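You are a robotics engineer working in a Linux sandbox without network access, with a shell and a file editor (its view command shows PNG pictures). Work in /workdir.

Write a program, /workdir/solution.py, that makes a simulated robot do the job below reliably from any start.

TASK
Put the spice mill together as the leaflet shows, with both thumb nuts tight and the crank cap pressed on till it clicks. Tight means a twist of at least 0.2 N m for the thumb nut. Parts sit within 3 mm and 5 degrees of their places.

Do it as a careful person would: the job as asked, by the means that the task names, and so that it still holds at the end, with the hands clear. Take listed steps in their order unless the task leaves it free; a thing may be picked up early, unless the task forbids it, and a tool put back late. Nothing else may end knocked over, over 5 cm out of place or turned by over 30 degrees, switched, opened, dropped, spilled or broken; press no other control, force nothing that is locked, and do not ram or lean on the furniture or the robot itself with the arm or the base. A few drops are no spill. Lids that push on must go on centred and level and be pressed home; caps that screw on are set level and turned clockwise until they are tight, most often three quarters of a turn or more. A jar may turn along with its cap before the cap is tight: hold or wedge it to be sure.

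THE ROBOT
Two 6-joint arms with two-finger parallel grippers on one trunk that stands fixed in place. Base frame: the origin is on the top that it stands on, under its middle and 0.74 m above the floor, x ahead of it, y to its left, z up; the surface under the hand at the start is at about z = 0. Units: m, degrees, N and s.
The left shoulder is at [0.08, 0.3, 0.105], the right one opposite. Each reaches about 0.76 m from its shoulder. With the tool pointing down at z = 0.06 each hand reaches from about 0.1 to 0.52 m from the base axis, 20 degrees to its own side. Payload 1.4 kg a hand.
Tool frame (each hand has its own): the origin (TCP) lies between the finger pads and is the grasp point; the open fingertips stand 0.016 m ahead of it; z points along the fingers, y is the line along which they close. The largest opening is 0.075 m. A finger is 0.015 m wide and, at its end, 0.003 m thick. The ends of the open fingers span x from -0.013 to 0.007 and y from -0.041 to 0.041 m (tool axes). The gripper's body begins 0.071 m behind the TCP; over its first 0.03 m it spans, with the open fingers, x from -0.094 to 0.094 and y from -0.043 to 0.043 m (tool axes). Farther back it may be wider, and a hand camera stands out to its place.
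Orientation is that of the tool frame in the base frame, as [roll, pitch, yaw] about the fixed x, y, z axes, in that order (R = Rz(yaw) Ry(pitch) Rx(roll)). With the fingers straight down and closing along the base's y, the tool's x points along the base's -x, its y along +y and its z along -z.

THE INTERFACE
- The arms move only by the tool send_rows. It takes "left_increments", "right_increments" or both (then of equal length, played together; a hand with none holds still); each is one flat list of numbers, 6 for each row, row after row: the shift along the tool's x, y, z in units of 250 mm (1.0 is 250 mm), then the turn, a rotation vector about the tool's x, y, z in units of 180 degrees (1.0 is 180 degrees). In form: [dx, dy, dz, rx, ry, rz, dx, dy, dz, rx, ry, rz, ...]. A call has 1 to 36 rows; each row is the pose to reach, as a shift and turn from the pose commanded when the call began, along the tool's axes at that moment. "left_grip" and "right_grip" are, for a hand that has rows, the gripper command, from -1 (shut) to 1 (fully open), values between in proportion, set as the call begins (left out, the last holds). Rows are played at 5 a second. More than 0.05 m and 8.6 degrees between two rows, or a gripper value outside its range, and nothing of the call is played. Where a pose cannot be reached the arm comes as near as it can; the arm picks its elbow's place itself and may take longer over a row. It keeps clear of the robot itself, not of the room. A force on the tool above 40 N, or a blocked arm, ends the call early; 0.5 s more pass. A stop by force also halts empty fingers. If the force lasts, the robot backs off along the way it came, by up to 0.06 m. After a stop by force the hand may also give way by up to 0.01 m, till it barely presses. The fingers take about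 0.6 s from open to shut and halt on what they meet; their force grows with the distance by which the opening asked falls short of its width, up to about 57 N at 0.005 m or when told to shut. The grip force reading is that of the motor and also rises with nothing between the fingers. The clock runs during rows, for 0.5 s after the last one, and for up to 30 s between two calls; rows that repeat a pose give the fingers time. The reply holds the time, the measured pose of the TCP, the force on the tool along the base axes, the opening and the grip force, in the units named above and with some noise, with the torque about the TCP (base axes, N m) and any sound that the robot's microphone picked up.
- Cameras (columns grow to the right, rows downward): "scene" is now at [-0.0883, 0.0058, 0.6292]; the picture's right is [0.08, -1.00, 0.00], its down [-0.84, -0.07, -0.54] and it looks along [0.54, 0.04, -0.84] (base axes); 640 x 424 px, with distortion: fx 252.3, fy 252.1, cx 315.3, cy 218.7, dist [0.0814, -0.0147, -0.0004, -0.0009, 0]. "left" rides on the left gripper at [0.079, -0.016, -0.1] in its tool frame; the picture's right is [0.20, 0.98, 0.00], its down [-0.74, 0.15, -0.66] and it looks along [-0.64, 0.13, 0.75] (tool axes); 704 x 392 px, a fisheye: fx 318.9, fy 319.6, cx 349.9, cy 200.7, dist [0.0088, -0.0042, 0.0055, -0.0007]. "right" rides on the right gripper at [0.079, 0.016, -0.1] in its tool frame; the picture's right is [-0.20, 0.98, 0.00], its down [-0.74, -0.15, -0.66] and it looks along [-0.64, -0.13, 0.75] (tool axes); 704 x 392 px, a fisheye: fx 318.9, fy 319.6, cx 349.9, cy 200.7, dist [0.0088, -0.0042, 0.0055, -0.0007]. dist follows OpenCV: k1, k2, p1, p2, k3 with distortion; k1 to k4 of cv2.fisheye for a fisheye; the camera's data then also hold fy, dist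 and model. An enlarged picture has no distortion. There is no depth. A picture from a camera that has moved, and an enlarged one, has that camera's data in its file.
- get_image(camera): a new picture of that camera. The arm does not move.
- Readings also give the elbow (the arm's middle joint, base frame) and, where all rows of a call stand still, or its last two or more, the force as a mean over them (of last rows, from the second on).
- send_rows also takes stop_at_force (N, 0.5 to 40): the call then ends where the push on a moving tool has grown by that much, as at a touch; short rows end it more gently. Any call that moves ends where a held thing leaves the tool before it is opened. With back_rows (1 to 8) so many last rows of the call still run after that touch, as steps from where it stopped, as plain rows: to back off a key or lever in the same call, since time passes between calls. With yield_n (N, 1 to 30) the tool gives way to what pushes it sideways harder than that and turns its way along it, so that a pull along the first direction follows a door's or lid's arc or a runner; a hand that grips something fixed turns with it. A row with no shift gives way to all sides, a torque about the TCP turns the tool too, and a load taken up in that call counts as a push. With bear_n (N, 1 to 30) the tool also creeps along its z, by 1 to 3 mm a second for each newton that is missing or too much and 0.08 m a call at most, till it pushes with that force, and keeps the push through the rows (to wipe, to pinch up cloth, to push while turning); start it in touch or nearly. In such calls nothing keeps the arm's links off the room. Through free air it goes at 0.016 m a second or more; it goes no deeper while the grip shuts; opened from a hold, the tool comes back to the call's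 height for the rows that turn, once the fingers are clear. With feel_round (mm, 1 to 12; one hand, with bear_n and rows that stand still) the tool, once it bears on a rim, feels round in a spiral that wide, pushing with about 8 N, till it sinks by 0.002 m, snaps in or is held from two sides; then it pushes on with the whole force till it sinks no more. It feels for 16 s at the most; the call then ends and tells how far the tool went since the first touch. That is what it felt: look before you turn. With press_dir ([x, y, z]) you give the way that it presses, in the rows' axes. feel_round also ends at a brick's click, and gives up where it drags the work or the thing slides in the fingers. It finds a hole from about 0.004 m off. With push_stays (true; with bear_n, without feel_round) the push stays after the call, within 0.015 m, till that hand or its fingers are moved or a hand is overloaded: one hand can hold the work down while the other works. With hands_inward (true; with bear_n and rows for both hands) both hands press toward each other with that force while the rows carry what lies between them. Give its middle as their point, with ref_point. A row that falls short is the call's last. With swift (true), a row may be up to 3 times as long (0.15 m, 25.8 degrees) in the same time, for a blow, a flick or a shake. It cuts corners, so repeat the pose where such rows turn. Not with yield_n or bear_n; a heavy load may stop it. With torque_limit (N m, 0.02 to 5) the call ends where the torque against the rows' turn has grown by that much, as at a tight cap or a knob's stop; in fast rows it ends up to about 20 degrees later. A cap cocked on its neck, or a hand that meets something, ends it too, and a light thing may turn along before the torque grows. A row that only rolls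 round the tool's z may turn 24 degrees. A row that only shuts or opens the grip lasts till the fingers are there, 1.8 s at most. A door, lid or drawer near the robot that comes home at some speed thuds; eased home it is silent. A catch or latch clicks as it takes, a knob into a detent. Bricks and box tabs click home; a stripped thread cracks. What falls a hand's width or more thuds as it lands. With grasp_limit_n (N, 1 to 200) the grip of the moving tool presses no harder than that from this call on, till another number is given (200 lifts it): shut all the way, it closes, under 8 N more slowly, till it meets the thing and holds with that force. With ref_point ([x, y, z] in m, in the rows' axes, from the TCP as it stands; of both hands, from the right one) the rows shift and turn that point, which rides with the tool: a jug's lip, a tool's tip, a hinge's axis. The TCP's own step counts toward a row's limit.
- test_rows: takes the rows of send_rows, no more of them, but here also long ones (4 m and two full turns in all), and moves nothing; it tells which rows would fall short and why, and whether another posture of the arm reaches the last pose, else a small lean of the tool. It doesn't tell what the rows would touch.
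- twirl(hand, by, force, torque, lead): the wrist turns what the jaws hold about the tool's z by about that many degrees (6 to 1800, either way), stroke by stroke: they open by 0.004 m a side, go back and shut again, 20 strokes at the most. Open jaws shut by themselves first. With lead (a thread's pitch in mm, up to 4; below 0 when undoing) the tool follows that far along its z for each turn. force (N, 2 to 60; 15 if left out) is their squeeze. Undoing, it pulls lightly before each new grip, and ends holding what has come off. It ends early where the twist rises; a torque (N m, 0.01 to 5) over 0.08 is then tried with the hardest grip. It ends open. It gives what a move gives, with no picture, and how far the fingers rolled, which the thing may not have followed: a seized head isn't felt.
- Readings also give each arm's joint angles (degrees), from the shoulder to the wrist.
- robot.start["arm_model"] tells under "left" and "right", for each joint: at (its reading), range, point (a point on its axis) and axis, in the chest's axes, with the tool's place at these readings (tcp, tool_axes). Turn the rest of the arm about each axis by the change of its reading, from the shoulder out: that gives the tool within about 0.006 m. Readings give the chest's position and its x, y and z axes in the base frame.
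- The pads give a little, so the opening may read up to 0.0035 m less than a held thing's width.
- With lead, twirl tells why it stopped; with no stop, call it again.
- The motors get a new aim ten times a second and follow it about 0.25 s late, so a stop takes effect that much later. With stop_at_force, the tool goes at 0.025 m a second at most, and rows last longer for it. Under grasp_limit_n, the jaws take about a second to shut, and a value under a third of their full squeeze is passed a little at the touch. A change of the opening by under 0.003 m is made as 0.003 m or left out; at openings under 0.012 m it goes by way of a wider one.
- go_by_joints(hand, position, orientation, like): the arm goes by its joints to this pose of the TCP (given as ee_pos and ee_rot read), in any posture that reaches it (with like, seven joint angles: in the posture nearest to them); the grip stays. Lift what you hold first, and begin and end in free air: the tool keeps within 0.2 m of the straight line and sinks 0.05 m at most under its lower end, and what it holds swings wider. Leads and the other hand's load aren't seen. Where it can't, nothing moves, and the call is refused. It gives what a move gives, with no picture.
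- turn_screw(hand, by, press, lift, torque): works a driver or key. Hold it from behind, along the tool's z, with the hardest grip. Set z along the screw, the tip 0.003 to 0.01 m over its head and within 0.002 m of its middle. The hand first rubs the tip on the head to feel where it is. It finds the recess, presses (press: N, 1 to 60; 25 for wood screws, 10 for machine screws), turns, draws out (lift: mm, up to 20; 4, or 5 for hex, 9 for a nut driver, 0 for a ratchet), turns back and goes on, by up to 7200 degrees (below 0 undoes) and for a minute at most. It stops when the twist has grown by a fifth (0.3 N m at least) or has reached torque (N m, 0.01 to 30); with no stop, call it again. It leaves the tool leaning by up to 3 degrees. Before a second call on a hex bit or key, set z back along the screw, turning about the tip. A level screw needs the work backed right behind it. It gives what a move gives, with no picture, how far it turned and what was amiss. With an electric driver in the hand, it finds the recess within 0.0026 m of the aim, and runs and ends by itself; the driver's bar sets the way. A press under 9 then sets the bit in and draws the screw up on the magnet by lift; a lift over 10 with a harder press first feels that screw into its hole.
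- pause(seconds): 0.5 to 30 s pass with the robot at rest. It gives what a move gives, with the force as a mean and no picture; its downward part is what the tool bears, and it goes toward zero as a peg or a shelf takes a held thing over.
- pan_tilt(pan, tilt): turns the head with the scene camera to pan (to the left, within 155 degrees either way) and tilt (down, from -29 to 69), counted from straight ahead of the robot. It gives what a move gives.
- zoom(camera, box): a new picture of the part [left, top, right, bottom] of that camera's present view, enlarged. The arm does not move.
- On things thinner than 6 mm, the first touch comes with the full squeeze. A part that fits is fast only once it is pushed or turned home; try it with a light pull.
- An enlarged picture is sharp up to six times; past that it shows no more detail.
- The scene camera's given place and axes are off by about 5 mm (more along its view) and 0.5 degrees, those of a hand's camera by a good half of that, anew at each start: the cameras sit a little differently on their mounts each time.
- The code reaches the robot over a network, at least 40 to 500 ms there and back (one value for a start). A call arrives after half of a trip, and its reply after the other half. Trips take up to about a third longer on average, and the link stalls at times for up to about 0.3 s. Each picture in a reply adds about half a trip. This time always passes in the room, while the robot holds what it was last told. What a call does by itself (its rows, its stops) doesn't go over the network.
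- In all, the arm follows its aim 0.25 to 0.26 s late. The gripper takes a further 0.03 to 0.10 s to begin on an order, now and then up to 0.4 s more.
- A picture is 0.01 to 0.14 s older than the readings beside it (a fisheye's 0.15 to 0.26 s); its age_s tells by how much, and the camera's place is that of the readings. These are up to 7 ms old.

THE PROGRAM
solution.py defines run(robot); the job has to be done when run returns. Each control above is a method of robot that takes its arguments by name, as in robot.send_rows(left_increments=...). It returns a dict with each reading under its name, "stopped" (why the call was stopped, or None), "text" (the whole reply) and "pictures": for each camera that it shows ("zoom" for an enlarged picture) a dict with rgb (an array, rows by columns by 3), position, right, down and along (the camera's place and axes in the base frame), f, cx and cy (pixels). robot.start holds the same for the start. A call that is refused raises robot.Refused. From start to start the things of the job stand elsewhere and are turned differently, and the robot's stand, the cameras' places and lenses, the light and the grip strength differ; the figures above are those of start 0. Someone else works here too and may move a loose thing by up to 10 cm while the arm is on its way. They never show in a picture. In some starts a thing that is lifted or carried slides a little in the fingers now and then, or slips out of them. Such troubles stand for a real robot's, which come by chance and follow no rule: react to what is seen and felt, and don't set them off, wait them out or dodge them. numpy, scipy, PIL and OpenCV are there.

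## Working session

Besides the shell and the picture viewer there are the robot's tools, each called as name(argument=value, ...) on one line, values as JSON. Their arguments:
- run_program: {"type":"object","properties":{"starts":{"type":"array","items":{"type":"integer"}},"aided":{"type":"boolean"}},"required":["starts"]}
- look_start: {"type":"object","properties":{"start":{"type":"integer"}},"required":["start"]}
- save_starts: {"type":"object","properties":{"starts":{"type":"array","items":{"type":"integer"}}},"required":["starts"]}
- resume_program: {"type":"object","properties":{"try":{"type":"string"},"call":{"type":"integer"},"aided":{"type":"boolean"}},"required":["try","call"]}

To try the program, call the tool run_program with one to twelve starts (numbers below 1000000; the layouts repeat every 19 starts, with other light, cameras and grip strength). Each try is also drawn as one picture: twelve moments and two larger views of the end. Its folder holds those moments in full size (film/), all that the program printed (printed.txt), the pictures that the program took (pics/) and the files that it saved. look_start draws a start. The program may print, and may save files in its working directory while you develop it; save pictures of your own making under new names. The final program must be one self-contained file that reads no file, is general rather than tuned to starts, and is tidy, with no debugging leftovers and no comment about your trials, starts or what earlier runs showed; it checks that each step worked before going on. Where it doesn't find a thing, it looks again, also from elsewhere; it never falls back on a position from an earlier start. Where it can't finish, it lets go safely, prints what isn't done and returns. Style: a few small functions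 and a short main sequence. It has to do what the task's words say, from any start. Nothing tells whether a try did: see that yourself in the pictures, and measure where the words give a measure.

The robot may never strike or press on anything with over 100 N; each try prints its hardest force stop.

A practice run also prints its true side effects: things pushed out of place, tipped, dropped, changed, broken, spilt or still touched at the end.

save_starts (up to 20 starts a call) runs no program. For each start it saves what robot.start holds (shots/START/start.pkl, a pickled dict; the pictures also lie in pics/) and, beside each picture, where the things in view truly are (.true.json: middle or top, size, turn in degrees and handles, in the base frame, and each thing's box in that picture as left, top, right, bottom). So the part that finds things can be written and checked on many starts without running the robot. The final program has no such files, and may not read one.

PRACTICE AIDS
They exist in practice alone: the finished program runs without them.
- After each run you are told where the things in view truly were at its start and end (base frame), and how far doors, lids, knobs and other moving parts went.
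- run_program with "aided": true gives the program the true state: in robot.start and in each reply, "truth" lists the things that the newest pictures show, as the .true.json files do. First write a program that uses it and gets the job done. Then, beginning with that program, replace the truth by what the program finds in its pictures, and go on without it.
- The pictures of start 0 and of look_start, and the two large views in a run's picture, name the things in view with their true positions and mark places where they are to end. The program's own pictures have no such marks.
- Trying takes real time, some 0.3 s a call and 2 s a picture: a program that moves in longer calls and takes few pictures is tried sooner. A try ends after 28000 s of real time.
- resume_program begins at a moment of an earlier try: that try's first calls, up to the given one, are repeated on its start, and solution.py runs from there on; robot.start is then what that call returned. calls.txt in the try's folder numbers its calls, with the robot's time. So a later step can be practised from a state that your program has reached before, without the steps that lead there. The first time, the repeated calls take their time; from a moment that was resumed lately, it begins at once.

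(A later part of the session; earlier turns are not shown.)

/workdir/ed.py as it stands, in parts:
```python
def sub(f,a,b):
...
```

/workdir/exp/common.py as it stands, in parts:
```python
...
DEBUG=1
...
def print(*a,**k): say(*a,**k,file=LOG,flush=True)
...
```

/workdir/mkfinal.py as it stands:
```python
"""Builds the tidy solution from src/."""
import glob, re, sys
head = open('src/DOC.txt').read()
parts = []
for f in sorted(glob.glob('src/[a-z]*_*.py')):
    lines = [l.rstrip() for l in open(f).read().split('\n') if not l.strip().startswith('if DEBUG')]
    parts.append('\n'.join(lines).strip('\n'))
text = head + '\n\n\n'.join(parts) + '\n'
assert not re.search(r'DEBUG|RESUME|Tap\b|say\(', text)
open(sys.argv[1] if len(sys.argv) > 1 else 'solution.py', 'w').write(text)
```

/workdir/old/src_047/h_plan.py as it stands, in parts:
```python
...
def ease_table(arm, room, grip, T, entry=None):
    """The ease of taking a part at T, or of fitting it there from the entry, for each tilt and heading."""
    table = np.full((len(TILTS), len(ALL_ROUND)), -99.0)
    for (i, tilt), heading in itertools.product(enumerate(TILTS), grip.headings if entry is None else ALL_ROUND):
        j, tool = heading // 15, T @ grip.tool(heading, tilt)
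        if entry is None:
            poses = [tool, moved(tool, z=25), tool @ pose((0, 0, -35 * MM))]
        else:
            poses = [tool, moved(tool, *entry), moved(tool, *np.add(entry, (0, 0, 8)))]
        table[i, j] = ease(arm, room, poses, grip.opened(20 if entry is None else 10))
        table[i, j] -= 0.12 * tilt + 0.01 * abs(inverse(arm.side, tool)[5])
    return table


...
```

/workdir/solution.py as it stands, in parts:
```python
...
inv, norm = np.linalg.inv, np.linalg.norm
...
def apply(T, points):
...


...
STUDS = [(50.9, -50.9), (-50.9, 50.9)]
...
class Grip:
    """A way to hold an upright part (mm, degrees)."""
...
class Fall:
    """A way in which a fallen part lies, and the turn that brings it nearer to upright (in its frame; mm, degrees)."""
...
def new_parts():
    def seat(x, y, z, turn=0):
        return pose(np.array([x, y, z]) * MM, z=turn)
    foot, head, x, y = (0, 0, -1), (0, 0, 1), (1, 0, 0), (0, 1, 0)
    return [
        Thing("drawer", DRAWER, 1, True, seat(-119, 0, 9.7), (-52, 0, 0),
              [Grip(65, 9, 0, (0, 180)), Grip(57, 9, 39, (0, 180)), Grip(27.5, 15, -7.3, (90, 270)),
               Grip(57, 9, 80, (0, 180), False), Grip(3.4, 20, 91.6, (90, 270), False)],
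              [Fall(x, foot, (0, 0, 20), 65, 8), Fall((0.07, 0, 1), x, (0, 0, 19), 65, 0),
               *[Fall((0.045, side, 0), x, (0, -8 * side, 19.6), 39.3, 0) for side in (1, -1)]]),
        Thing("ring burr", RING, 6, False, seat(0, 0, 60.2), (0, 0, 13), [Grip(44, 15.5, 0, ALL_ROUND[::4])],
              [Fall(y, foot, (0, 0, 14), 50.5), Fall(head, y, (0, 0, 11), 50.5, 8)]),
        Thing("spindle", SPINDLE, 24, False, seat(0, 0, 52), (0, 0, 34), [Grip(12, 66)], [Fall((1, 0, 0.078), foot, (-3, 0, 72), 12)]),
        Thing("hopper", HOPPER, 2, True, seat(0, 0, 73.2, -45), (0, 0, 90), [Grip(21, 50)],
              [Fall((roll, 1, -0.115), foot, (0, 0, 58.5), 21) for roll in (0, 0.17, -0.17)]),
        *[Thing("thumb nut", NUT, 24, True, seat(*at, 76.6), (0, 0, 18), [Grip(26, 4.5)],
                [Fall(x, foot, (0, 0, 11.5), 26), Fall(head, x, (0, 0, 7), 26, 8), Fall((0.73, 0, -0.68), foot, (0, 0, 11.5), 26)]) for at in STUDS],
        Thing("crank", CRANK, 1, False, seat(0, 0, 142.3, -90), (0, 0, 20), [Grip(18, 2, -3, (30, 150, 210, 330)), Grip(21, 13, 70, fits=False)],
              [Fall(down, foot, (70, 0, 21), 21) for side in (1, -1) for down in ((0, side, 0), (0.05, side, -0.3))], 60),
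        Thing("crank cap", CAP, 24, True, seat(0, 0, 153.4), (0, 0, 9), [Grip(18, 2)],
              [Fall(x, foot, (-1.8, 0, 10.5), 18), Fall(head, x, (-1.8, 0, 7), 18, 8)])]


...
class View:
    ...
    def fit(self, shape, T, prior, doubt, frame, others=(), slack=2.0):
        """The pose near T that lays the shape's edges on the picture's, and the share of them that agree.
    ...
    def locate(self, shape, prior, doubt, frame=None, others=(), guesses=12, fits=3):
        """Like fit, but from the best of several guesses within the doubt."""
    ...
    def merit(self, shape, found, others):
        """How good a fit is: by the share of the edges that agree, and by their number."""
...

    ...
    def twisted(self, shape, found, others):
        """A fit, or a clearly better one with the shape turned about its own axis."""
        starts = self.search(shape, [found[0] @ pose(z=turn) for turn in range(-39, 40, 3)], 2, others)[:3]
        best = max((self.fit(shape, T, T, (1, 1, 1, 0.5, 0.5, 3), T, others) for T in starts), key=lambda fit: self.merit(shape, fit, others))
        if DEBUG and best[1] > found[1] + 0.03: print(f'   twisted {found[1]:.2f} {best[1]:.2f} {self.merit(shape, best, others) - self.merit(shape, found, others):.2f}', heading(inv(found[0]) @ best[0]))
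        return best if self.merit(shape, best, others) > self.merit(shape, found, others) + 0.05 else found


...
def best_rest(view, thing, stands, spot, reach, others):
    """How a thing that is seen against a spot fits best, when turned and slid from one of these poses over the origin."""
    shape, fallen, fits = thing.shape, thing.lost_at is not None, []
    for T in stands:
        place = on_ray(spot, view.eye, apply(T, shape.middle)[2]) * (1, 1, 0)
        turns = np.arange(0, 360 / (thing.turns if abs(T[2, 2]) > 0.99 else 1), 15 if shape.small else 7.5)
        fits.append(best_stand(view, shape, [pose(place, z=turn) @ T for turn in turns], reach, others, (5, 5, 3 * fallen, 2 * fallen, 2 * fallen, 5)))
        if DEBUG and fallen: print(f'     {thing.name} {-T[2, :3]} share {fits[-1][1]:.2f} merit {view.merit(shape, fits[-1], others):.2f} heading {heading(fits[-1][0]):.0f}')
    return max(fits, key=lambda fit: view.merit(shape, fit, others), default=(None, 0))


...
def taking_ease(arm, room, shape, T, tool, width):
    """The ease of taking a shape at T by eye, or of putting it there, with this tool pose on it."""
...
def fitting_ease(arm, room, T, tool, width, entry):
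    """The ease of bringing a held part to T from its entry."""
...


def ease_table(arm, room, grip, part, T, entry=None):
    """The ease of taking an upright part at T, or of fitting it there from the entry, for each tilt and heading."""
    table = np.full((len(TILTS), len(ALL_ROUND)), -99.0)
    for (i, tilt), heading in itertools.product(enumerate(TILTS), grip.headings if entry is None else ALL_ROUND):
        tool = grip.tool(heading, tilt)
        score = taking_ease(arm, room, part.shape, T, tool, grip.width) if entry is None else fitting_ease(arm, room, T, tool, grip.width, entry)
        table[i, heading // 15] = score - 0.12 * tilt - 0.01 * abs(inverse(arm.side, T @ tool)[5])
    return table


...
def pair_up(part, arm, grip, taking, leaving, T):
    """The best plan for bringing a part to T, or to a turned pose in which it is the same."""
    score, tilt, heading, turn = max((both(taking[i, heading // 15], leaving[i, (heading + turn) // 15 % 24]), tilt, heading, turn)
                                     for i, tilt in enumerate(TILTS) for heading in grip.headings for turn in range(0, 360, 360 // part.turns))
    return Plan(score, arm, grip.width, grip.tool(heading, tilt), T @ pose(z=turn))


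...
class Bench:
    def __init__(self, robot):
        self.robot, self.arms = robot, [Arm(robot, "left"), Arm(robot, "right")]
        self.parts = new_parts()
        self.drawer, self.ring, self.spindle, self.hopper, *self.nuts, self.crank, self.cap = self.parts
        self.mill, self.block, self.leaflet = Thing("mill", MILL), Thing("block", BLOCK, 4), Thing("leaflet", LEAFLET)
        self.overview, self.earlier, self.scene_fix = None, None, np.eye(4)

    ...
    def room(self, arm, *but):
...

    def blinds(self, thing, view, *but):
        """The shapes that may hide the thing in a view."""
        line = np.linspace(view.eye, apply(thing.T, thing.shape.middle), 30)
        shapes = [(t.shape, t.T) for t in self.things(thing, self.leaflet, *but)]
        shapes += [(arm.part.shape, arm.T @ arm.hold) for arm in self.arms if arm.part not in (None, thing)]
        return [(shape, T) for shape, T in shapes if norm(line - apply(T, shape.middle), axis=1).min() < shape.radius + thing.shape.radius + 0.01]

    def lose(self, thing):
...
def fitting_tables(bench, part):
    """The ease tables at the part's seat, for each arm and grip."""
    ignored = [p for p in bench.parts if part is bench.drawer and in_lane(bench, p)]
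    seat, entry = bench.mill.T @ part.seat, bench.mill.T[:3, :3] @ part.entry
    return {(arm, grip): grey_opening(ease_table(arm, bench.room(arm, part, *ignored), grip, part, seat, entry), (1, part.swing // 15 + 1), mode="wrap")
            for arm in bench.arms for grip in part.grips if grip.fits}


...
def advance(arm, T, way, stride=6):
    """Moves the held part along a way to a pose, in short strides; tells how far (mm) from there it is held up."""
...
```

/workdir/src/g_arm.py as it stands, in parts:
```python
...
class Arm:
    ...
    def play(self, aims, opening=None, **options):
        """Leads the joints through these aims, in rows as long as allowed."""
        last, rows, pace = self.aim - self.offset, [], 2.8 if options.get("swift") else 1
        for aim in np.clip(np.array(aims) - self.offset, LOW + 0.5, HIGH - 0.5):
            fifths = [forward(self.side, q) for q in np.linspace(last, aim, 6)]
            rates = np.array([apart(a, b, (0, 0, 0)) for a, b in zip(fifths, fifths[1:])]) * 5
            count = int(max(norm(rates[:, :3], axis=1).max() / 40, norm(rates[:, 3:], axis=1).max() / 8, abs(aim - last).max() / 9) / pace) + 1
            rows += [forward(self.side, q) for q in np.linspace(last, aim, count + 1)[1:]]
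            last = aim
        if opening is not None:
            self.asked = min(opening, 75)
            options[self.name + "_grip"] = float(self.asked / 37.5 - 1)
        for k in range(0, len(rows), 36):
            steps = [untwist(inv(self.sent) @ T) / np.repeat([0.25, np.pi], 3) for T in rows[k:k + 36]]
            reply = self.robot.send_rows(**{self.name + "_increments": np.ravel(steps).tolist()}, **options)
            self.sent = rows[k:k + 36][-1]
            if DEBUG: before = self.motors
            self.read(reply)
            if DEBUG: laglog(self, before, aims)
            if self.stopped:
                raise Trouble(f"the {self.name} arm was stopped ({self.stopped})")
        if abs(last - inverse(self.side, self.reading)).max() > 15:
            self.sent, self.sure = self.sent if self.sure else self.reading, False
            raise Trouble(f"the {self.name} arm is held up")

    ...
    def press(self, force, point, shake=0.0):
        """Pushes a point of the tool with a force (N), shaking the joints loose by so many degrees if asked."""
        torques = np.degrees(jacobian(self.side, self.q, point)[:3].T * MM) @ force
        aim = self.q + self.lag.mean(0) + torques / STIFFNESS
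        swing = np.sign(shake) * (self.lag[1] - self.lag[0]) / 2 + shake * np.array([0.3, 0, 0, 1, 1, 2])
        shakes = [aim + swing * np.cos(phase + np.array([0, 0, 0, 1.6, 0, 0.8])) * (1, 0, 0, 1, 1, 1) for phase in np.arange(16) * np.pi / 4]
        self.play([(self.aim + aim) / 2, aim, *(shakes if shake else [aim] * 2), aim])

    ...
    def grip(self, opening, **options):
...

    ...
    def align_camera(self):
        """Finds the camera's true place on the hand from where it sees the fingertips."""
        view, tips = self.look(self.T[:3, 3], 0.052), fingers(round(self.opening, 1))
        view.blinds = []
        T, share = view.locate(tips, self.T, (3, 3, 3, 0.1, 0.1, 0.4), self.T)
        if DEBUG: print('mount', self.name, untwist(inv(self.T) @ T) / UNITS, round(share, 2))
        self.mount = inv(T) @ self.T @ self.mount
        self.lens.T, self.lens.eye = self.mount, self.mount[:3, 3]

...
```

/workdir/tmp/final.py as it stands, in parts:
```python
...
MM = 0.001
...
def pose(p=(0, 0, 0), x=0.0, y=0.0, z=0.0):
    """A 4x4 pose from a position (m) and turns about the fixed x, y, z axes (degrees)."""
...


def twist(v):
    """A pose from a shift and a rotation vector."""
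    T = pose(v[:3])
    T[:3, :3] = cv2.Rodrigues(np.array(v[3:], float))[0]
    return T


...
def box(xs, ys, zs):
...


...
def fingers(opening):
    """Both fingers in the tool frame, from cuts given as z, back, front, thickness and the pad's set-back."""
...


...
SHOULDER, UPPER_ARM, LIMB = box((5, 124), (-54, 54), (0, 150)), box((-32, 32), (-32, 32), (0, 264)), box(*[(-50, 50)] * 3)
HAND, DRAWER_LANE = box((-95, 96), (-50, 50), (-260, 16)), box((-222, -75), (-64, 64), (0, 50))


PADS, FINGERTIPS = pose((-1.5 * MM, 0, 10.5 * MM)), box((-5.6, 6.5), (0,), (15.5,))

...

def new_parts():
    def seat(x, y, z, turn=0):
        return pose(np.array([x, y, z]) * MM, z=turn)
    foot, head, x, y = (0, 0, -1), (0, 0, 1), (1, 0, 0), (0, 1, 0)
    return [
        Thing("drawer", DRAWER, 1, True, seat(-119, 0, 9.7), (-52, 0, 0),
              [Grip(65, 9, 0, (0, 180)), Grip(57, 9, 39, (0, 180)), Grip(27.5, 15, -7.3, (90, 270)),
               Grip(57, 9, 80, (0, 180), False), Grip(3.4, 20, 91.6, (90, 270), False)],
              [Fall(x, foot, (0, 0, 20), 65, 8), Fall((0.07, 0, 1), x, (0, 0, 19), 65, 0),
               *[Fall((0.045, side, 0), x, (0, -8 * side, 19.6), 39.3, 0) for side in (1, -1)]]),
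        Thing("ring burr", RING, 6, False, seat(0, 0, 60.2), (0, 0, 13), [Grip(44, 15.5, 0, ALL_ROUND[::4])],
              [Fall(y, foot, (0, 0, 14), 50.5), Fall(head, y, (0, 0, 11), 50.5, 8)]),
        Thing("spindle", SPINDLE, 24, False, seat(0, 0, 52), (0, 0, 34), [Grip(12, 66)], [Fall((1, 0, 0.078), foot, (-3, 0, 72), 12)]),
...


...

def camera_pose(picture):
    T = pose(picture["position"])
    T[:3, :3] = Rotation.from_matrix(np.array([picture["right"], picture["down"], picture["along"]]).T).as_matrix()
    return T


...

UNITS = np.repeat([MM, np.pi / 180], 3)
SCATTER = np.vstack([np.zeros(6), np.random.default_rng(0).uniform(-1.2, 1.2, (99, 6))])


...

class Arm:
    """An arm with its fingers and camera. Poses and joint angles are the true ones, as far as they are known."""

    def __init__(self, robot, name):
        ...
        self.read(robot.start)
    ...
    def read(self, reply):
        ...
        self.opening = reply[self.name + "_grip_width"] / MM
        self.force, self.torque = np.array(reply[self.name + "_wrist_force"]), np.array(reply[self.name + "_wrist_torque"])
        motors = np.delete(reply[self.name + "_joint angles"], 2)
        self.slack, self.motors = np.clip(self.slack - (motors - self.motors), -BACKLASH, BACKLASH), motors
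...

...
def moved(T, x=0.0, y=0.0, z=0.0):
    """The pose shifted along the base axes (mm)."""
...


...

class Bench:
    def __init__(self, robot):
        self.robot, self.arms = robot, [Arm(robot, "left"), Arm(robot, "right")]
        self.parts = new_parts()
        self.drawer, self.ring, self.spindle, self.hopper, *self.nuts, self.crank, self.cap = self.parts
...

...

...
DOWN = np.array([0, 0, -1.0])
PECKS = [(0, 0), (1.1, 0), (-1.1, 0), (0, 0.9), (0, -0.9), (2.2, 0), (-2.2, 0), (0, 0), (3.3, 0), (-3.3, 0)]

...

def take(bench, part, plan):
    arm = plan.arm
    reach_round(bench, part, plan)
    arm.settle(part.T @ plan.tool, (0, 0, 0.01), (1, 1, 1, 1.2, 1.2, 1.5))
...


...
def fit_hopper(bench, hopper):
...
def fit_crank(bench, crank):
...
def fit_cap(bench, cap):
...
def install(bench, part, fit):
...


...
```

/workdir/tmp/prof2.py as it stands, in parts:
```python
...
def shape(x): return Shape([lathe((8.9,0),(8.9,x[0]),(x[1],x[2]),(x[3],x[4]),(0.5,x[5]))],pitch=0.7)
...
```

```bash
cd /workdir; sed -n 1531,1815p tmp/final.py
```

```text
    error, out = apart(seat, part.T, (0, 0, 0)), unit(bench.mill.T[:3, :3] @ part.entry)
    if not seen or abs(error[:3] @ out) > 2.3 + play / 5 or norm(error[:3]) > 5 or norm(error[3:5]) > 2.5 + play or abs(error[5]) > 4 * play:
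        raise Trouble(f"the {part.name} is not on its seat")


# ---------------------------------------------------------------- the steps of the leaflet

TURNING = Grip(26, 7)


def fit_drawer(bench, drawer):
    if not bench.on_mill(drawer):
        slide_in(bench, drawer)
    push_home(bench, drawer, bench.mill.T @ drawer.seat @ pose((0.0483, 0, 0)))


def slide_in(bench, drawer):
    """Puts the drawer far enough into its slot to stay there."""
    for part in bench.parts[1:]:
        if in_lane(bench, part) and part is not bench.spindle:
            fetch(bench, part, aside=True)
    arm, seat = fetch(bench, drawer)
    mouth, back, inward = seat @ pose((-0.042, 0, 0)), (0.093, 0, 0), seat[:3, 0]
    before = mouth @ pose((-0.014, 0, 0)) @ inv(arm.hold)
    bench.go(arm, next(moved(before, z=z) for z in (80, 55, 30, 10) if z == 10 or ease(arm, bench.room(arm), [moved(before, z=z)], 65) > 0))
    bench.sight(arm)
    arm.glide(moved(before, z=10))
    for side, up in ((0, 0), (0, -1), (1.4, 0), (-1.4, 0), (0, 1.5), (2.8, 0), (-2.8, 0)):
        aim = mouth @ pose((0, side * MM, up * MM))
        align(bench, arm, aim @ pose((-0.0042, 0, 0.008), y=1.5), (1.5, 0.5, 1.5, 1, 1, 1), back)
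        align(bench, arm, aim @ pose((-0.0042, 0, 0.002), y=1.5), (1.5, 0.5, 2, 1, 1, 1), back, rounds=1)
        if advance(arm, aim @ pose((0.015, 0, 0.002), y=1.5), inward, 7) < 4 and advance(arm, aim @ pose((0.042, 0, 0.001)), inward, 14) < 8:
            return release(arm)
        arm.glide(mouth @ pose((-0.008, 0, 0.003)) @ inv(arm.hold), step=4)
    raise Trouble("the drawer does not go in")


def push_home(bench, drawer, home):
    """Pushes the drawer home by its knob with the shut fingers."""
    tips, knob = Grip(0, 13), home @ pose((-0.025, 0, 0))
    plan = best_reach(bench, drawer, tips, knob, knob[:3, 0] * -60)
    arm = plan.arm
    bench.go(arm, knob @ pose((-0.062, 0, 0.012)) @ plan.tool, opening=0)
    bench.sight(arm)
    for x in (-60, -40, -20, 0):
        arm.glide(knob @ pose((x * MM, 0, 0)) @ plan.tool, step=4)
    arm.press(9 * knob[:3, 0], (0, 0, 0.01), shake=0.3)
    arm.relax()
    arm.glide(arm.T @ pose((0, 0, -0.025)), step=4)
    arm.glide(knob @ pose((-0.03, 0, 0.025)) @ plan.tool, step=4)
    arm.grip(40)
    confirm(bench, arm, drawer, home)


def fit_ring(bench, ring):
    arm, seat = fetch(bench, ring)
    bench.go(arm, moved(seat, z=28) @ inv(arm.hold))
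    lower(bench, arm, seat, 13, -1, within=(0.5, 0.5, 1, 0.8, 0.8, 1))
    release(arm)
    confirm(bench, arm, ring, seat)


def fit_spindle(bench, spindle):
    arm, seat = fetch(bench, spindle)
    bench.go(arm, moved(seat, z=48) @ inv(arm.hold))
    align(bench, arm, moved(seat, z=37), (1, 1, 2, 1, 1, 3), rounds=2)
    advance(arm, moved(seat, z=12), DOWN, 9)
    lower(bench, arm, seat, 8.4, -1)
    release(arm)
    confirm(bench, arm, spindle, seat)


def fit_hopper(bench, hopper):
    arm, seat = fetch(bench, hopper)
    bench.go(arm, moved(seat, z=104) @ inv(arm.hold))
    lower(bench, arm, seat, 41, 24, within=(0.8, 0.8, 2, 0.7, 0.7, 1), point=(0, 0, 0.04))
    lower(bench, arm, seat, 20.5, -1, within=(0.5, 0.5, 1.5, 0.7, 0.7, 0.5))
    release(arm)
    confirm(bench, arm, hopper, seat)


def fit_nut(bench, nut):
    if norm((bench.mill.T @ nut.seat - nut.T)[:2, 3]) > 5 * MM or lean(nut.T) > 10:
        arm, seat = fetch(bench, nut)
        bench.go(arm, moved(seat, z=35) @ inv(arm.hold))
        lower(bench, arm, seat, 16.9, 8)
        release(arm)
    confirm(bench, screw_down(bench, nut), nut, bench.mill.T @ nut.seat)


def widest_swing(bench, nut):
    """The arm, tilt, middle heading and half stroke with which a nut on its stud is best turned."""
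    options = []
    for arm in bench.arms:
        table = ease_table(arm, bench.room(arm, nut), TURNING, nut, bench.mill.T @ nut.seat, (0, 0, 10))
        for half in range(15, 91, 15):
            least = grey_erosion(table, (1, half * 2 // 15 + 1), mode="wrap")
            i, j = np.unravel_index(least.argmax(), least.shape)
            options.append((1.5 * min(least[i, j], 5) + 0.1 * half - 99 * (least[i, j] < 0), arm, TILTS[i], ALL_ROUND[j], half))
    return max(options, key=lambda option: option[0])[1:]


def arc(first, last, step):
    """Tool poses, step degrees apart, on the clockwise turn about an upright axis that leads from one pose to another."""
    move = last @ inv(first)
    pivot, turn = pose((*np.linalg.solve(np.eye(2) - move[:2, :2], move[:2, 3]), 0)), heading(move) % 360 - 360
    return [pivot @ pose((0, 0, move[2, 3] * s), z=turn * s) @ inv(pivot) @ first for s in np.linspace(0, 1, int(-turn / step) + 2)]


def ribs(bench, arm, nut):
    """The phase (complex) of the ribs on the side of a nut that faces the camera, at several heights."""
    view = arm.look(apply(nut.T, NUT.middle), 0.02)
    nut.T, share = view.locate(NUT, nut.T, (2, 2, 3, 0, 0, 0), others=bench.blinds(nut, view), guesses=1)
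    if share < 0.5 or abs(arm.opening - 25) > 2.5:
        raise Trouble("the thumb nut is not in the fingers")
    a = np.arctan2(*(view.eye - nut.T[:3, 3])[1::-1]) + np.linspace(-1, 1, 150)
    rings = MM * np.array([np.c_[r * np.cos(a), r * np.sin(a), z + 0 * a] for r, z in RIB_RINGS])
    colours = cv2.remap(view.rgb, view.pixels(nut.T[:3, 3] + rings).astype(np.float32), None, cv2.INTER_LINEAR)
    return np.gradient(np.log(colours.sum(2) + 20.0), axis=1) * np.hanning(len(a)) @ np.exp(1j * RIBS * a)


def is_tight(bench, arm, nut):
    """Whether the nut stands still while the hand, with its hardest grip, twists it twice by half a rib."""
    before = ribs(bench, arm, nut)
    for _ in range(2):
        axis = pose(nut.T[:3, 3])
        arm.follow([axis @ pose(z=-share * 180 / RIBS) @ inv(axis) @ arm.T for share in (0.5, 1)])
        after = ribs(bench, arm, nut)
        if abs(np.angle(after @ before.conj(), deg=True)) / RIBS > 2:
            return False
        before = after
    return True


def screw_down(bench, nut):
    """Runs a nut down its stud, stroke by stroke, until it is tight; gives the arm that did it."""
    arm, tilt, middle, half = widest_swing(bench, nut)
    seat = bench.mill.T @ nut.seat
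    first, last = (seat @ TURNING.tool(middle + turn, tilt) @ pose((-MM, 0, 0)) for turn in (half, -half))
    nut.T = moved(seat, z=4)
    bench.go(arm, moved(last, z=30), opening=42)
    bench.sight(arm)
    if not bench.spot(arm, nut, (1, 1, 4, 3, 3, 1)):
        bench.lose(nut)
        raise Trouble("the thumb nut is not on its stud")
    arm.glide(last, step=4)
    bench.sight(arm)
    readings = inverse(arm.side, last) - arm.offset
    arm.follow([moved(T, z=4) for T in arc(first, last, 7)[::-1]])
    bench.sight(arm)
    path = arc(first, moved(forward(arm.side, readings + arm.offset), z=-0.5), 20 - 0.3 * tilt)
    for _ in range(1800 // half):
        arm.settle(path[0], (0, 0, 0.01), (1.8, 1.8, 1.8, 2, 2, 6), tries=3)
        arm.grip(0, grasp_limit_n=200)
        if is_tight(bench, arm, nut):
            let_go(arm)
            return arm
        arm.follow(path[1:], swift=True)
        arm.relax()
        arm.grip(40)
        arm.follow(path[::-1], swift=True)
    raise Trouble("the thumb nut does not get tight")


def find_tip(bench, arm):
    """Measures where the top of the spindle stands; gives how its hexagon is turned."""
    spindle = bench.spindle
    spindle.T = bench.mill.T @ spindle.seat
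    bench.sight(arm)
    view = arm.look(apply(spindle.T, TIP.middle), 0.015)
    others = bench.blinds(spindle, view)
    centred = view.locate(TIP, spindle.T, (1.2, 1.2, 0.3, 0, 0, 20), others=others)[0]
    poses = [pose(centred[:3, 3], z=heading(spindle.T) + turn) for turn in range(-30, 30, 6)]
    fits = [view.fit(TIP, T, T, (1, 1, 0.3, 0, 0, 4), T, others, 0.3) for T in poses]
    T, share = max(fits, key=lambda found: found[1])
    if share < 0.4:
        raise Trouble("the top of the spindle is not to be seen")
    spindle.T = T
    return (heading(inv(bench.mill.T) @ T) + 30) % 60 - 30


def fit_crank(bench, crank):
    arm, seat = fetch(bench, crank)
    bench.go(arm, moved(seat, z=48) @ inv(arm.hold))
    turn = find_tip(bench, arm)
    turn = max((turn, turn - np.copysign(60, turn)),
               key=lambda a: min(4, joint_room(arm, moved(seat, z=28) @ pose(z=a) @ inv(arm.hold))) - 0.02 * abs(a))
    seat = moved(seat, *(bench.spindle.T - seat)[:2, 3] / MM)
    arm.glide(moved(seat, z=28) @ pose(z=turn) @ inv(arm.hold), step=6)
    lower(bench, arm, seat @ pose(z=turn), 19.7, -1, within=(0.5, 0.5, 1, 0.8, 0.8, 1.5))
    here = pose((arm.T @ arm.hold)[:3, 3], z=heading(seat))
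    arm.follow([here @ pose(z=a) @ inv(arm.hold) for a in np.linspace(turn, -np.clip(turn, -7, 7), 10)])
    arm.settle(here @ inv(arm.hold), arm.hold[:3, 3], (1.5, 1.5, 2, 1.5, 1.5, 0.7))
    release(arm)
    confirm(bench, arm, crank, seat, play=6)


def fit_cap(bench, cap):
    arm, seat = fetch(bench, cap)
    bench.go(arm, moved(seat, z=35) @ inv(arm.hold))
    find_tip(bench, arm)
    seat = moved(seat, *(bench.spindle.T - seat)[:2, 3] / MM)
    arm.sounds = ""
    lower(bench, arm, seat, 8.6, 5)
    for force in range(8, 25, 3):
        if "snap" in arm.sounds or norm(apart(seat, arm.T @ arm.hold, (0, 0, 0))[:2]) > 6 or height(arm, seat) < -6:
            break
        arm.press(DOWN * force, arm.hold[:3, 3])
    if "snap" not in arm.sounds:
        raise Trouble("the cap does not click")
    release(arm)


def point_crank(bench):
    """Turns the crank, by its knob between the fingers, till it points as the leaflet shows."""
    crank, seat, knob = bench.crank, bench.mill.T @ bench.crank.seat, Grip(21, 18, 70, (0, 15, 30, 150, 165, 180, 195, 210, 330, 345))
    plan = best_reach(bench, crank, knob, seat)
    arm, tool = plan.arm, plan.tool
    bench.go(arm, standoff(CRANK, seat, tool, 25), opening=60)
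    for _ in range(4):
        bench.sight(arm)
        crank.T = pose(seat[:3, 3], z=heading(crank.T))
        if not bench.spot(arm, crank, (0.7, 0.7, 0.7, 1, 1, 6)):
            raise Trouble("the crank is not to be seen")
        if abs(heading(inv(seat) @ crank.T)) < 2:
            return
        arm.glide(seat @ tool, step=4)
        bench.sight(arm)
        arm.settle(seat @ tool, (0, 0, 0.01), (0.7, 0.7, 1.5, 1.5, 1.5, 3))
        arm.grip(18, grasp_limit_n=8)
        arm.grip(60)
        arm.glide(standoff(CRANK, seat, tool, 10))
    raise Trouble("the crank does not point as the leaflet shows")


# ---------------------------------------------------------------- the job

TRIES = 9


def get_ready(bench):
    for arm in bench.arms:
        arm.wake()
    bench.find_mill()
    bench.find_leaflet()
    bench.survey()
    bench.calibrate()


def install(bench, part, fit):
    bench.update()
    fit(bench, part)
    part.fitted = True


def withdraw(bench):
    bench.rest(*bench.arms)


def persist(bench, action, *things):
    """Does an action, and after a mishap begins it anew; tells whether it worked in the end."""
    for arm in bench.arms:
        arm.mishaps.clear()
    for _ in range(TRIES):
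        try:
            free_hands(bench)
            action(bench, *things)
            return True
        except Exception as trouble:
            print(f"Mishap: {trouble}.")
            for arm in bench.arms:
                arm.mishaps.append(arm.q)
                arm.sure = False
    return False


def run(robot):
    bench = Bench(robot)
    fits = (fit_drawer, fit_ring, fit_spindle, fit_hopper, fit_nut, fit_nut, fit_crank, fit_cap)
    steps = [("find the mill", get_ready), *[(f"fit the {part.name}", install, part, fit) for part, fit in zip(bench.parts, fits)],
             ("point the crank", point_crank)]
    while steps and persist(bench, *steps[0][1:]):
        steps.pop(0)
    persist(bench, withdraw)
    print("Not done: " + ", ".join(step[0] for step in steps) + "." if steps else "The mill is put together.")
```

```bash
cd /workdir; sed -n 826,862p tmp/final.py; cat ed.py; awk 'length>140' tmp/final.py | wc -l
```

```text
JITTER = np.array([0.1, 0.2, 0.25, 0.18, 0.1, 0.1])
BACKLASH = np.array([0.17, 0, 0, 0, 0.15, 0.12])
SUBSETS = np.array(list(itertools.product((0, 1), repeat=6)))[1:]
STIFFNESS = np.radians([80, 80, 80, 10, 10, 10])
REST = np.array([5, -25, 75, 60, 90, 0.0])


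# ---------------------------------------------------------------- choosing how to take a part

TILTS = (0, 8, 16, 24, 32, 40, 48)


class Space:
    """What an arm must keep clear of while the other one rests. The robot guards its own body by its readings."""

    def __init__(self, arm, pieces):
        body = [(np.eye(4), c) for c in (MAST, *ROBOT.pieces)] + [(pose(p), LIMB) for p in limbs(-arm.side, REST)]
        body += [(forward(-arm.side, REST), HAND), (pose((0, 0.3, 0)), SHOULDER), (pose((0, -0.3, 0)), SHOULDER)]
        self.arm, self.room, self.body, self.upper_arm = arm, Room(body + pieces), Room(body), Room([(np.eye(4), UPPER_ARM)])

    def gaps(self, q, cloud):
        side, reading = self.arm.side, q - self.arm.usual_offset
        return np.r_[self.room.arm_gaps(side, q, cloud), self.body.arm_gaps(side, reading, cloud) - 4,
                     self.upper_arm.gaps(inv(arm_frames(side, q)[0]) @ forward(side, reading), cloud)]

    def clearance(self, q, cloud):
        return float(self.gaps(q, cloud).min())


def moved(T, x=0.0, y=0.0, z=0.0):
    """The pose shifted along the base axes (mm)."""
    return pose(np.array([x, y, z]) * MM) @ T


def joint_room(arm, T):
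    """How far (degrees) the joints are from their limits at a tool pose."""
    q = inverse(arm.side, T) - arm.offset
def sub(f,a,b):
    f='/workdir/'+f if '/' in f else __import__('glob').glob(f'/workdir/src/{f}_*.py')[0]
    s=open(f).read(); assert s.count(a)==1,(f,a,s.count(a)); open(f,'w').write(s.replace(a,b))
def cut(f,a,b,new):
    f=__import__('glob').glob(f'/workdir/src/{f}_*.py')[0]
    s=open(f).read(); assert s.count(a)==1,(f,a,s.count(a)); i=s.index(a); j=s.index(b,i+1) if b else len(s); open(f,'w').write(s[:i]+new+s[j:])
12
```

```bash
cd /workdir; python3 - <<'EOF'
from ed import *
sub('g','''        self.force, self.torque = np.array(reply[self.name + "_wrist_force"]), np.array(reply[self.name + "_wrist_torque"])
''','''        if DEBUG: self.force = np.array(reply[self.name + "_wrist_force"])
''')
mv='''def moved(T, x=0.0, y=0.0, z=0.0):
    """The pose shifted along the base axes (mm)."""
    return pose(np.array([x, y, z]) * MM) @ T


'''
sub('h',mv,'')
sub('b','def twist(v):',mv+'def twist(v):')
old='''UNITS = np.repeat([MM, np.pi / 180], 3)
SCATTER = np.vstack([np.zeros(6), np.random.default_rng(0).uniform(-1.2, 1.2, (99, 6))])
'''
sub('f','\n\n'+old,'')
sub('f','def camera_pose(picture):',old+'\n\ndef camera_pose(picture):')
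old='''JITTER = np.array([0.1, 0.2, 0.25, 0.18, 0.1, 0.1])
BACKLASH = np.array([0.17, 0, 0, 0, 0.15, 0.12])
SUBSETS = np.array(list(itertools.product((0, 1), repeat=6)))[1:]
STIFFNESS = np.radians([80, 80, 80, 10, 10, 10])
REST = np.array([5, -25, 75, 60, 90, 0.0])
'''
new='''JITTER = np.array([0.1, 0.2, 0.25, 0.18, 0.1, 0.1])   # degrees by which a small step of each joint may be off
BACKLASH = np.array([0.17, 0, 0, 0, 0.15, 0.12])      # degrees to each side
STIFFNESS = np.radians([80, 80, 80, 10, 10, 10])      # N m a degree
REST = np.array([5, -25, 75, 60, 90, 0.0])            # a posture out of the scene camera's way
SUBSETS = np.array(list(itertools.product((0, 1), repeat=6)))[1:]
'''
sub('g','\n\n'+old,'')
sub('g','class Arm:',new+'\n\nclass Arm:')
sub('e','''HAND, DRAWER_LANE = box((-95, 96), (-50, 50), (-260, 16)), box((-222, -75), (-64, 64), (0, 50))


PADS''','''HAND, DRAWER_LANE = box((-95, 96), (-50, 50), (-260, 16)), box((-222, -75), (-64, 64), (0, 50))
PADS''')
sub('i','class Bench:\n','class Bench:\n    """The arms and all that is known of the things on the table."""\n\n')
sub('e','def new_parts():\n','def new_parts():\n    """The loose parts, in the order of the leaflet."""\n')
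sub('j','def take(bench, part, plan):\n','def take(bench, part, plan):\n    """Grips a part, lifts it clear and checks how it sits in the fingers."""\n')
sub('j','PECKS = [(0, 0), (1.1, 0), (-1.1, 0), (0, 0.9), (0, -0.9), (2.2, 0), (-2.2, 0), (0, 0), (3.3, 0), (-3.3, 0)]','PECKS = [(0, 0), (1.1, 0), (-1.1, 0), (0, 0.9), (0, -0.9), (2.2, 0), (-2.2, 0), (0, 0), (3.3, 0), (-3.3, 0)]   # mm aside')
sub('k','def install(bench, part, fit):\n','def install(bench, part, fit):\n    """Looks at what stands where by now, and fits the next part."""\n')
sub('k','def fit_crank(bench, crank):\n','def fit_crank(bench, crank):\n    """Sets the crank on the spindle\'s hexagon as that is turned, and swings it round to its place."""\n')
sub('k','def fit_cap(bench, cap):\n','def fit_cap(bench, cap):\n    """Sets the cap on the spindle and presses harder and harder till it clicks."""\n')
sub('k','def fit_hopper(bench, hopper):\n','def fit_hopper(bench, hopper):\n    """Lowers the hopper over the spindle and then over both studs."""\n')
open('src/DOC.txt','w').write('''"""Puts the spice mill together: drawer, ring burr, spindle, hopper, two thumb nuts, crank and cap.

The things are found by laying the edges of their shapes on the pictures. The mill also serves as the landmark
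from which each hand learns where it truly is. Each step is checked, and begun anew after a mishap.
The main sequence is at the end of the file.
"""
''')
EOF
python3 mkfinal.py tmp/final.py; python3 - <<'EOF'
import ast,builtins,collections,re
s=open('/workdir/tmp/final.py').read(); t=ast.parse(s)
stores=collections.Counter(); loads=collections.Counter(); astore=set(); aload=set(); meths=set()
for n in ast.walk(t):
    if isinstance(n,ast.Name): (loads if isinstance(n.ctx,ast.Load) else stores)[n.id]+=1
    elif isinstance(n,(ast.FunctionDef,ast.ClassDef)): stores[n.name]+=1; meths.add(n.name)
    elif isinstance(n,ast.arg): stores[n.arg]+=1
    elif isinstance(n,ast.alias): stores[n.asname or n.name]+=1
    elif isinstance(n,ast.ExceptHandler) and n.name: stores[n.name]+=1
    elif isinstance(n,ast.Attribute): (aload if isinstance(n.ctx,ast.Load) else astore).add(n.attr)
print('undefined',[k for k in loads if k not in stores and not hasattr(builtins,k)])
print('unused',[k for k in stores if k not in loads and k not in aload])
print('attrs unused',astore-aload)
for f in ast.walk(t):
    if isinstance(f,ast.FunctionDef):
        st={n.id for n in ast.walk(f) if isinstance(n,ast.Name) and not isinstance(n.ctx,ast.Load)}|{a.arg for a in f.args.args}
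        ld={n.id for n in ast.walk(f) if isinstance(n,ast.Name) and isinstance(n.ctx,ast.Load)}
        if st-ld-{'_','self'}: print(f.name,st-ld-{'_'})
print(re.findall(r'\n\n\n\n|truth|open\(',s))
print(sorted(((f.end_lineno-f.lineno+1,f.name) for f in ast.walk(t) if isinstance(f,ast.FunctionDef)))[-6:])
for i,l in enumerate(s.split('\n')):
    if len(l)>140: print(i+1,len(l),l[:60])
EOF
cd tmp && python3 -c "import final; print('ok')"
```

```text
undefined []
unused ['run', '__init__', '__lt__', '_']
attrs unused {'cap', 'ring'}
align_camera {'share'}
[]
[(22, 'new_parts'), (22, 'play'), (22, 'route'), (26, 'scan'), (28, 'screw_down'), (38, 'plan_turn')]
355 149                 [Fall(x, foot, (0, 0, 11.5), 26), Fall(head,
356 145         Thing("crank", CRANK, 1, False, seat(0, 0, 142.3, -9
550 142         best = max((self.fit(shape, T, T, (1, 1, 1, 0.5, 0.5
621 151         fits.append(best_stand(view, shape, [pose(place, z=t
710 143             count = int(max(norm(rates[:, :3], axis=1).max()
793 141         shakes = [aim + swing * np.cos(phase + np.array([0, 
898 145         score = taking_ease(arm, room, part.shape, T, tool, 
925 143                                      for i, tilt in enumerat
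1000 146         return [(shape, T) for shape, T in shapes if norm(li
1370 152     return {(arm, grip): grey_opening(ease_table(arm, bench.
1538 141     if not seen or abs(error[:3] @ out) > 2.3 + play / 5 or 
1568 141         if advance(arm, aim @ pose((0.015, 0, 0.002), y=1.5)
ok
```

```bash
cd /workdir; python3 - <<'EOF'
from ed import *
sub('g','T, share = view.locate(tips, self.T, (3, 3, 3, 0.1, 0.1, 0.4), self.T)','T = view.locate(tips, self.T, (3, 3, 3, 0.1, 0.1, 0.4), self.T)[0]')
s=open('src/g_arm.py').read(); import re
s=re.sub(r"        if DEBUG: print\('mount'.*\n","",s); open('src/g_arm.py','w').write(s)
sub('i','self.drawer, self.ring, self.spindle, self.hopper, *self.nuts, self.crank, self.cap = self.parts','self.drawer, _, self.spindle, self.hopper, *self.nuts, self.crank, _ = self.parts')
sub('e','''[Fall(x, foot, (0, 0, 11.5), 26), Fall(head, x, (0, 0, 7), 26, 8), Fall((0.73, 0, -0.68), foot, (0, 0, 11.5), 26)]) for at in STUDS],''','''[Fall(x, foot, (0, 0, 11.5), 26), Fall(head, x, (0, 0, 7), 26, 8), Fall((0.73, 0, -0.68), foot, (0, 0, 11.5), 26)])
          for at in STUDS],''')
sub('e','''(0, 0, 20), [Grip(18, 2, -3,''','''(0, 0, 20),
              [Grip(18, 2, -3,''')
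sub('f','''        best = max((self.fit(shape, T, T, (1, 1, 1, 0.5, 0.5, 3), T, others) for T in starts), key=lambda fit: self.merit(shape, fit, others))
''','''        fits = [self.fit(shape, T, T, (1, 1, 1, 0.5, 0.5, 3), T, others) for T in starts]
        best = max(fits, key=lambda fit: self.merit(shape, fit, others))
''')
sub('fa','''    shape, fallen, fits = thing.shape, thing.lost_at is not None, []
''','''    shape, fallen, fits = thing.shape, thing.lost_at is not None, []
    doubt = (5, 5, 3, 2, 2, 5) if fallen else (5, 5, 0, 0, 0, 5)
''')
sub('fa','reach, others, (5, 5, 3 * fallen, 2 * fallen, 2 * fallen, 5)))','reach, others, doubt))')
sub('g','''            count = int(max(norm(rates[:, :3], axis=1).max() / 40, norm(rates[:, 3:], axis=1).max() / 8, abs(aim - last).max() / 9) / pace) + 1
''','''            shift, turn = norm(rates[:, :3], axis=1).max(), norm(rates[:, 3:], axis=1).max()
            count = int(max(shift / 40, turn / 8, abs(aim - last).max() / 9) / pace) + 1
''')
sub('g','''        shakes = [aim + swing * np.cos(phase + np.array([0, 0, 0, 1.6, 0, 0.8])) * (1, 0, 0, 1, 1, 1) for phase in np.arange(16) * np.pi / 4]
''','''        phases = np.arange(16)[:, None] * np.pi / 4 + (0, 0, 0, 1.6, 0, 0.8)
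        shakes = aim + swing * np.cos(phases) * (1, 0, 0, 1, 1, 1)
''')
sub('h','''        score = taking_ease(arm, room, part.shape, T, tool, grip.width) if entry is None else fitting_ease(arm, room, T, tool, grip.width, entry)
''','''        if entry is None:
            score = taking_ease(arm, room, part.shape, T, tool, grip.width)
        else:
            score = fitting_ease(arm, room, T, tool, grip.width, entry)
''')
sub('h','''for heading in grip.headings for turn in range(0, 360, 360 // part.turns))''','''for heading in grip.headings
                                     for turn in range(0, 360, 360 // part.turns))''')
sub('i','''        return [(shape, T) for shape, T in shapes if norm(line - apply(T, shape.middle), axis=1).min() < shape.radius + thing.shape.radius + 0.01]
''','''        reach = thing.shape.radius + 0.01
        return [(shape, T) for shape, T in shapes if norm(line - apply(T, shape.middle), axis=1).min() < shape.radius + reach]
''')
sub('j','''    return {(arm, grip): grey_opening(ease_table(arm, bench.room(arm, part, *ignored), grip, part, seat, entry), (1, part.swing // 15 + 1), mode="wrap")
            for arm in bench.arms for grip in part.grips if grip.fits}
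''','''    tables = {(arm, grip): ease_table(arm, bench.room(arm, part, *ignored), grip, part, seat, entry)
              for arm in bench.arms for grip in part.grips if grip.fits}
    return {key: grey_opening(table, (1, part.swing // 15 + 1), mode="wrap") for key, table in tables.items()}
''')
sub('j','''    if not seen or abs(error[:3] @ out) > 2.3 + play / 5 or norm(error[:3]) > 5 or norm(error[3:5]) > 2.5 + play or abs(error[5]) > 4 * play:
''','''    shifted = abs(error[:3] @ out) > 2.3 + play / 5 or norm(error[:3]) > 5
    if not seen or shifted or norm(error[3:5]) > 2.5 + play or abs(error[5]) > 4 * play:
''')
sub('k','''        if advance(arm, aim @ pose((0.015, 0, 0.002), y=1.5), inward, 7) < 4 and advance(arm, aim @ pose((0.042, 0, 0.001)), inward, 14) < 8:
''','''        entered = advance(arm, aim @ pose((0.015, 0, 0.002), y=1.5), inward, 7) < 4
        if entered and advance(arm, aim @ pose((0.042, 0, 0.001)), inward, 14) < 8:
''')
EOF
grep -n "bench.ring\|bench.cap\|b\.ring\|b\.cap\|self.ring\|self.cap" src/*.py exp/common.py; python3 mkfinal.py; awk 'length>140' solution.py | wc -l; python3 -c "import solution; print('ok')"; tail -45 solution.py; cp solution.py old/final_067.py; cp -r src old/src_067
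```

```text
0
ok
    for arm in bench.arms:
        arm.wake()
    bench.find_mill()
    bench.find_leaflet()
    bench.survey()
    bench.calibrate()


def install(bench, part, fit):
    """Looks at what stands where by now, and fits the next part."""
    bench.update()
    fit(bench, part)
    part.fitted = True


def withdraw(bench):
    bench.rest(*bench.arms)


def persist(bench, action, *things):
    """Does an action, and after a mishap begins it anew; tells whether it worked in the end."""
    for arm in bench.arms:
        arm.mishaps.clear()
    for _ in range(TRIES):
        try:
            free_hands(bench)
            action(bench, *things)
            return True
        except Exception as trouble:
            print(f"Mishap: {trouble}.")
            for arm in bench.arms:
                arm.mishaps.append(arm.q)
                arm.sure = False
    return False


def run(robot):
    bench = Bench(robot)
    fits = (fit_drawer, fit_ring, fit_spindle, fit_hopper, fit_nut, fit_nut, fit_crank, fit_cap)
    steps = [("find the mill", get_ready), *[(f"fit the {part.name}", install, part, fit) for part, fit in zip(bench.parts, fits)],
             ("point the crank", point_crank)]
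    while steps and persist(bench, *steps[0][1:]):
        steps.pop(0)
    persist(bench, withdraw)
    print("Not done: " + ", ".join(step[0] for step in steps) + "." if steps else "The mill is put together.")
```

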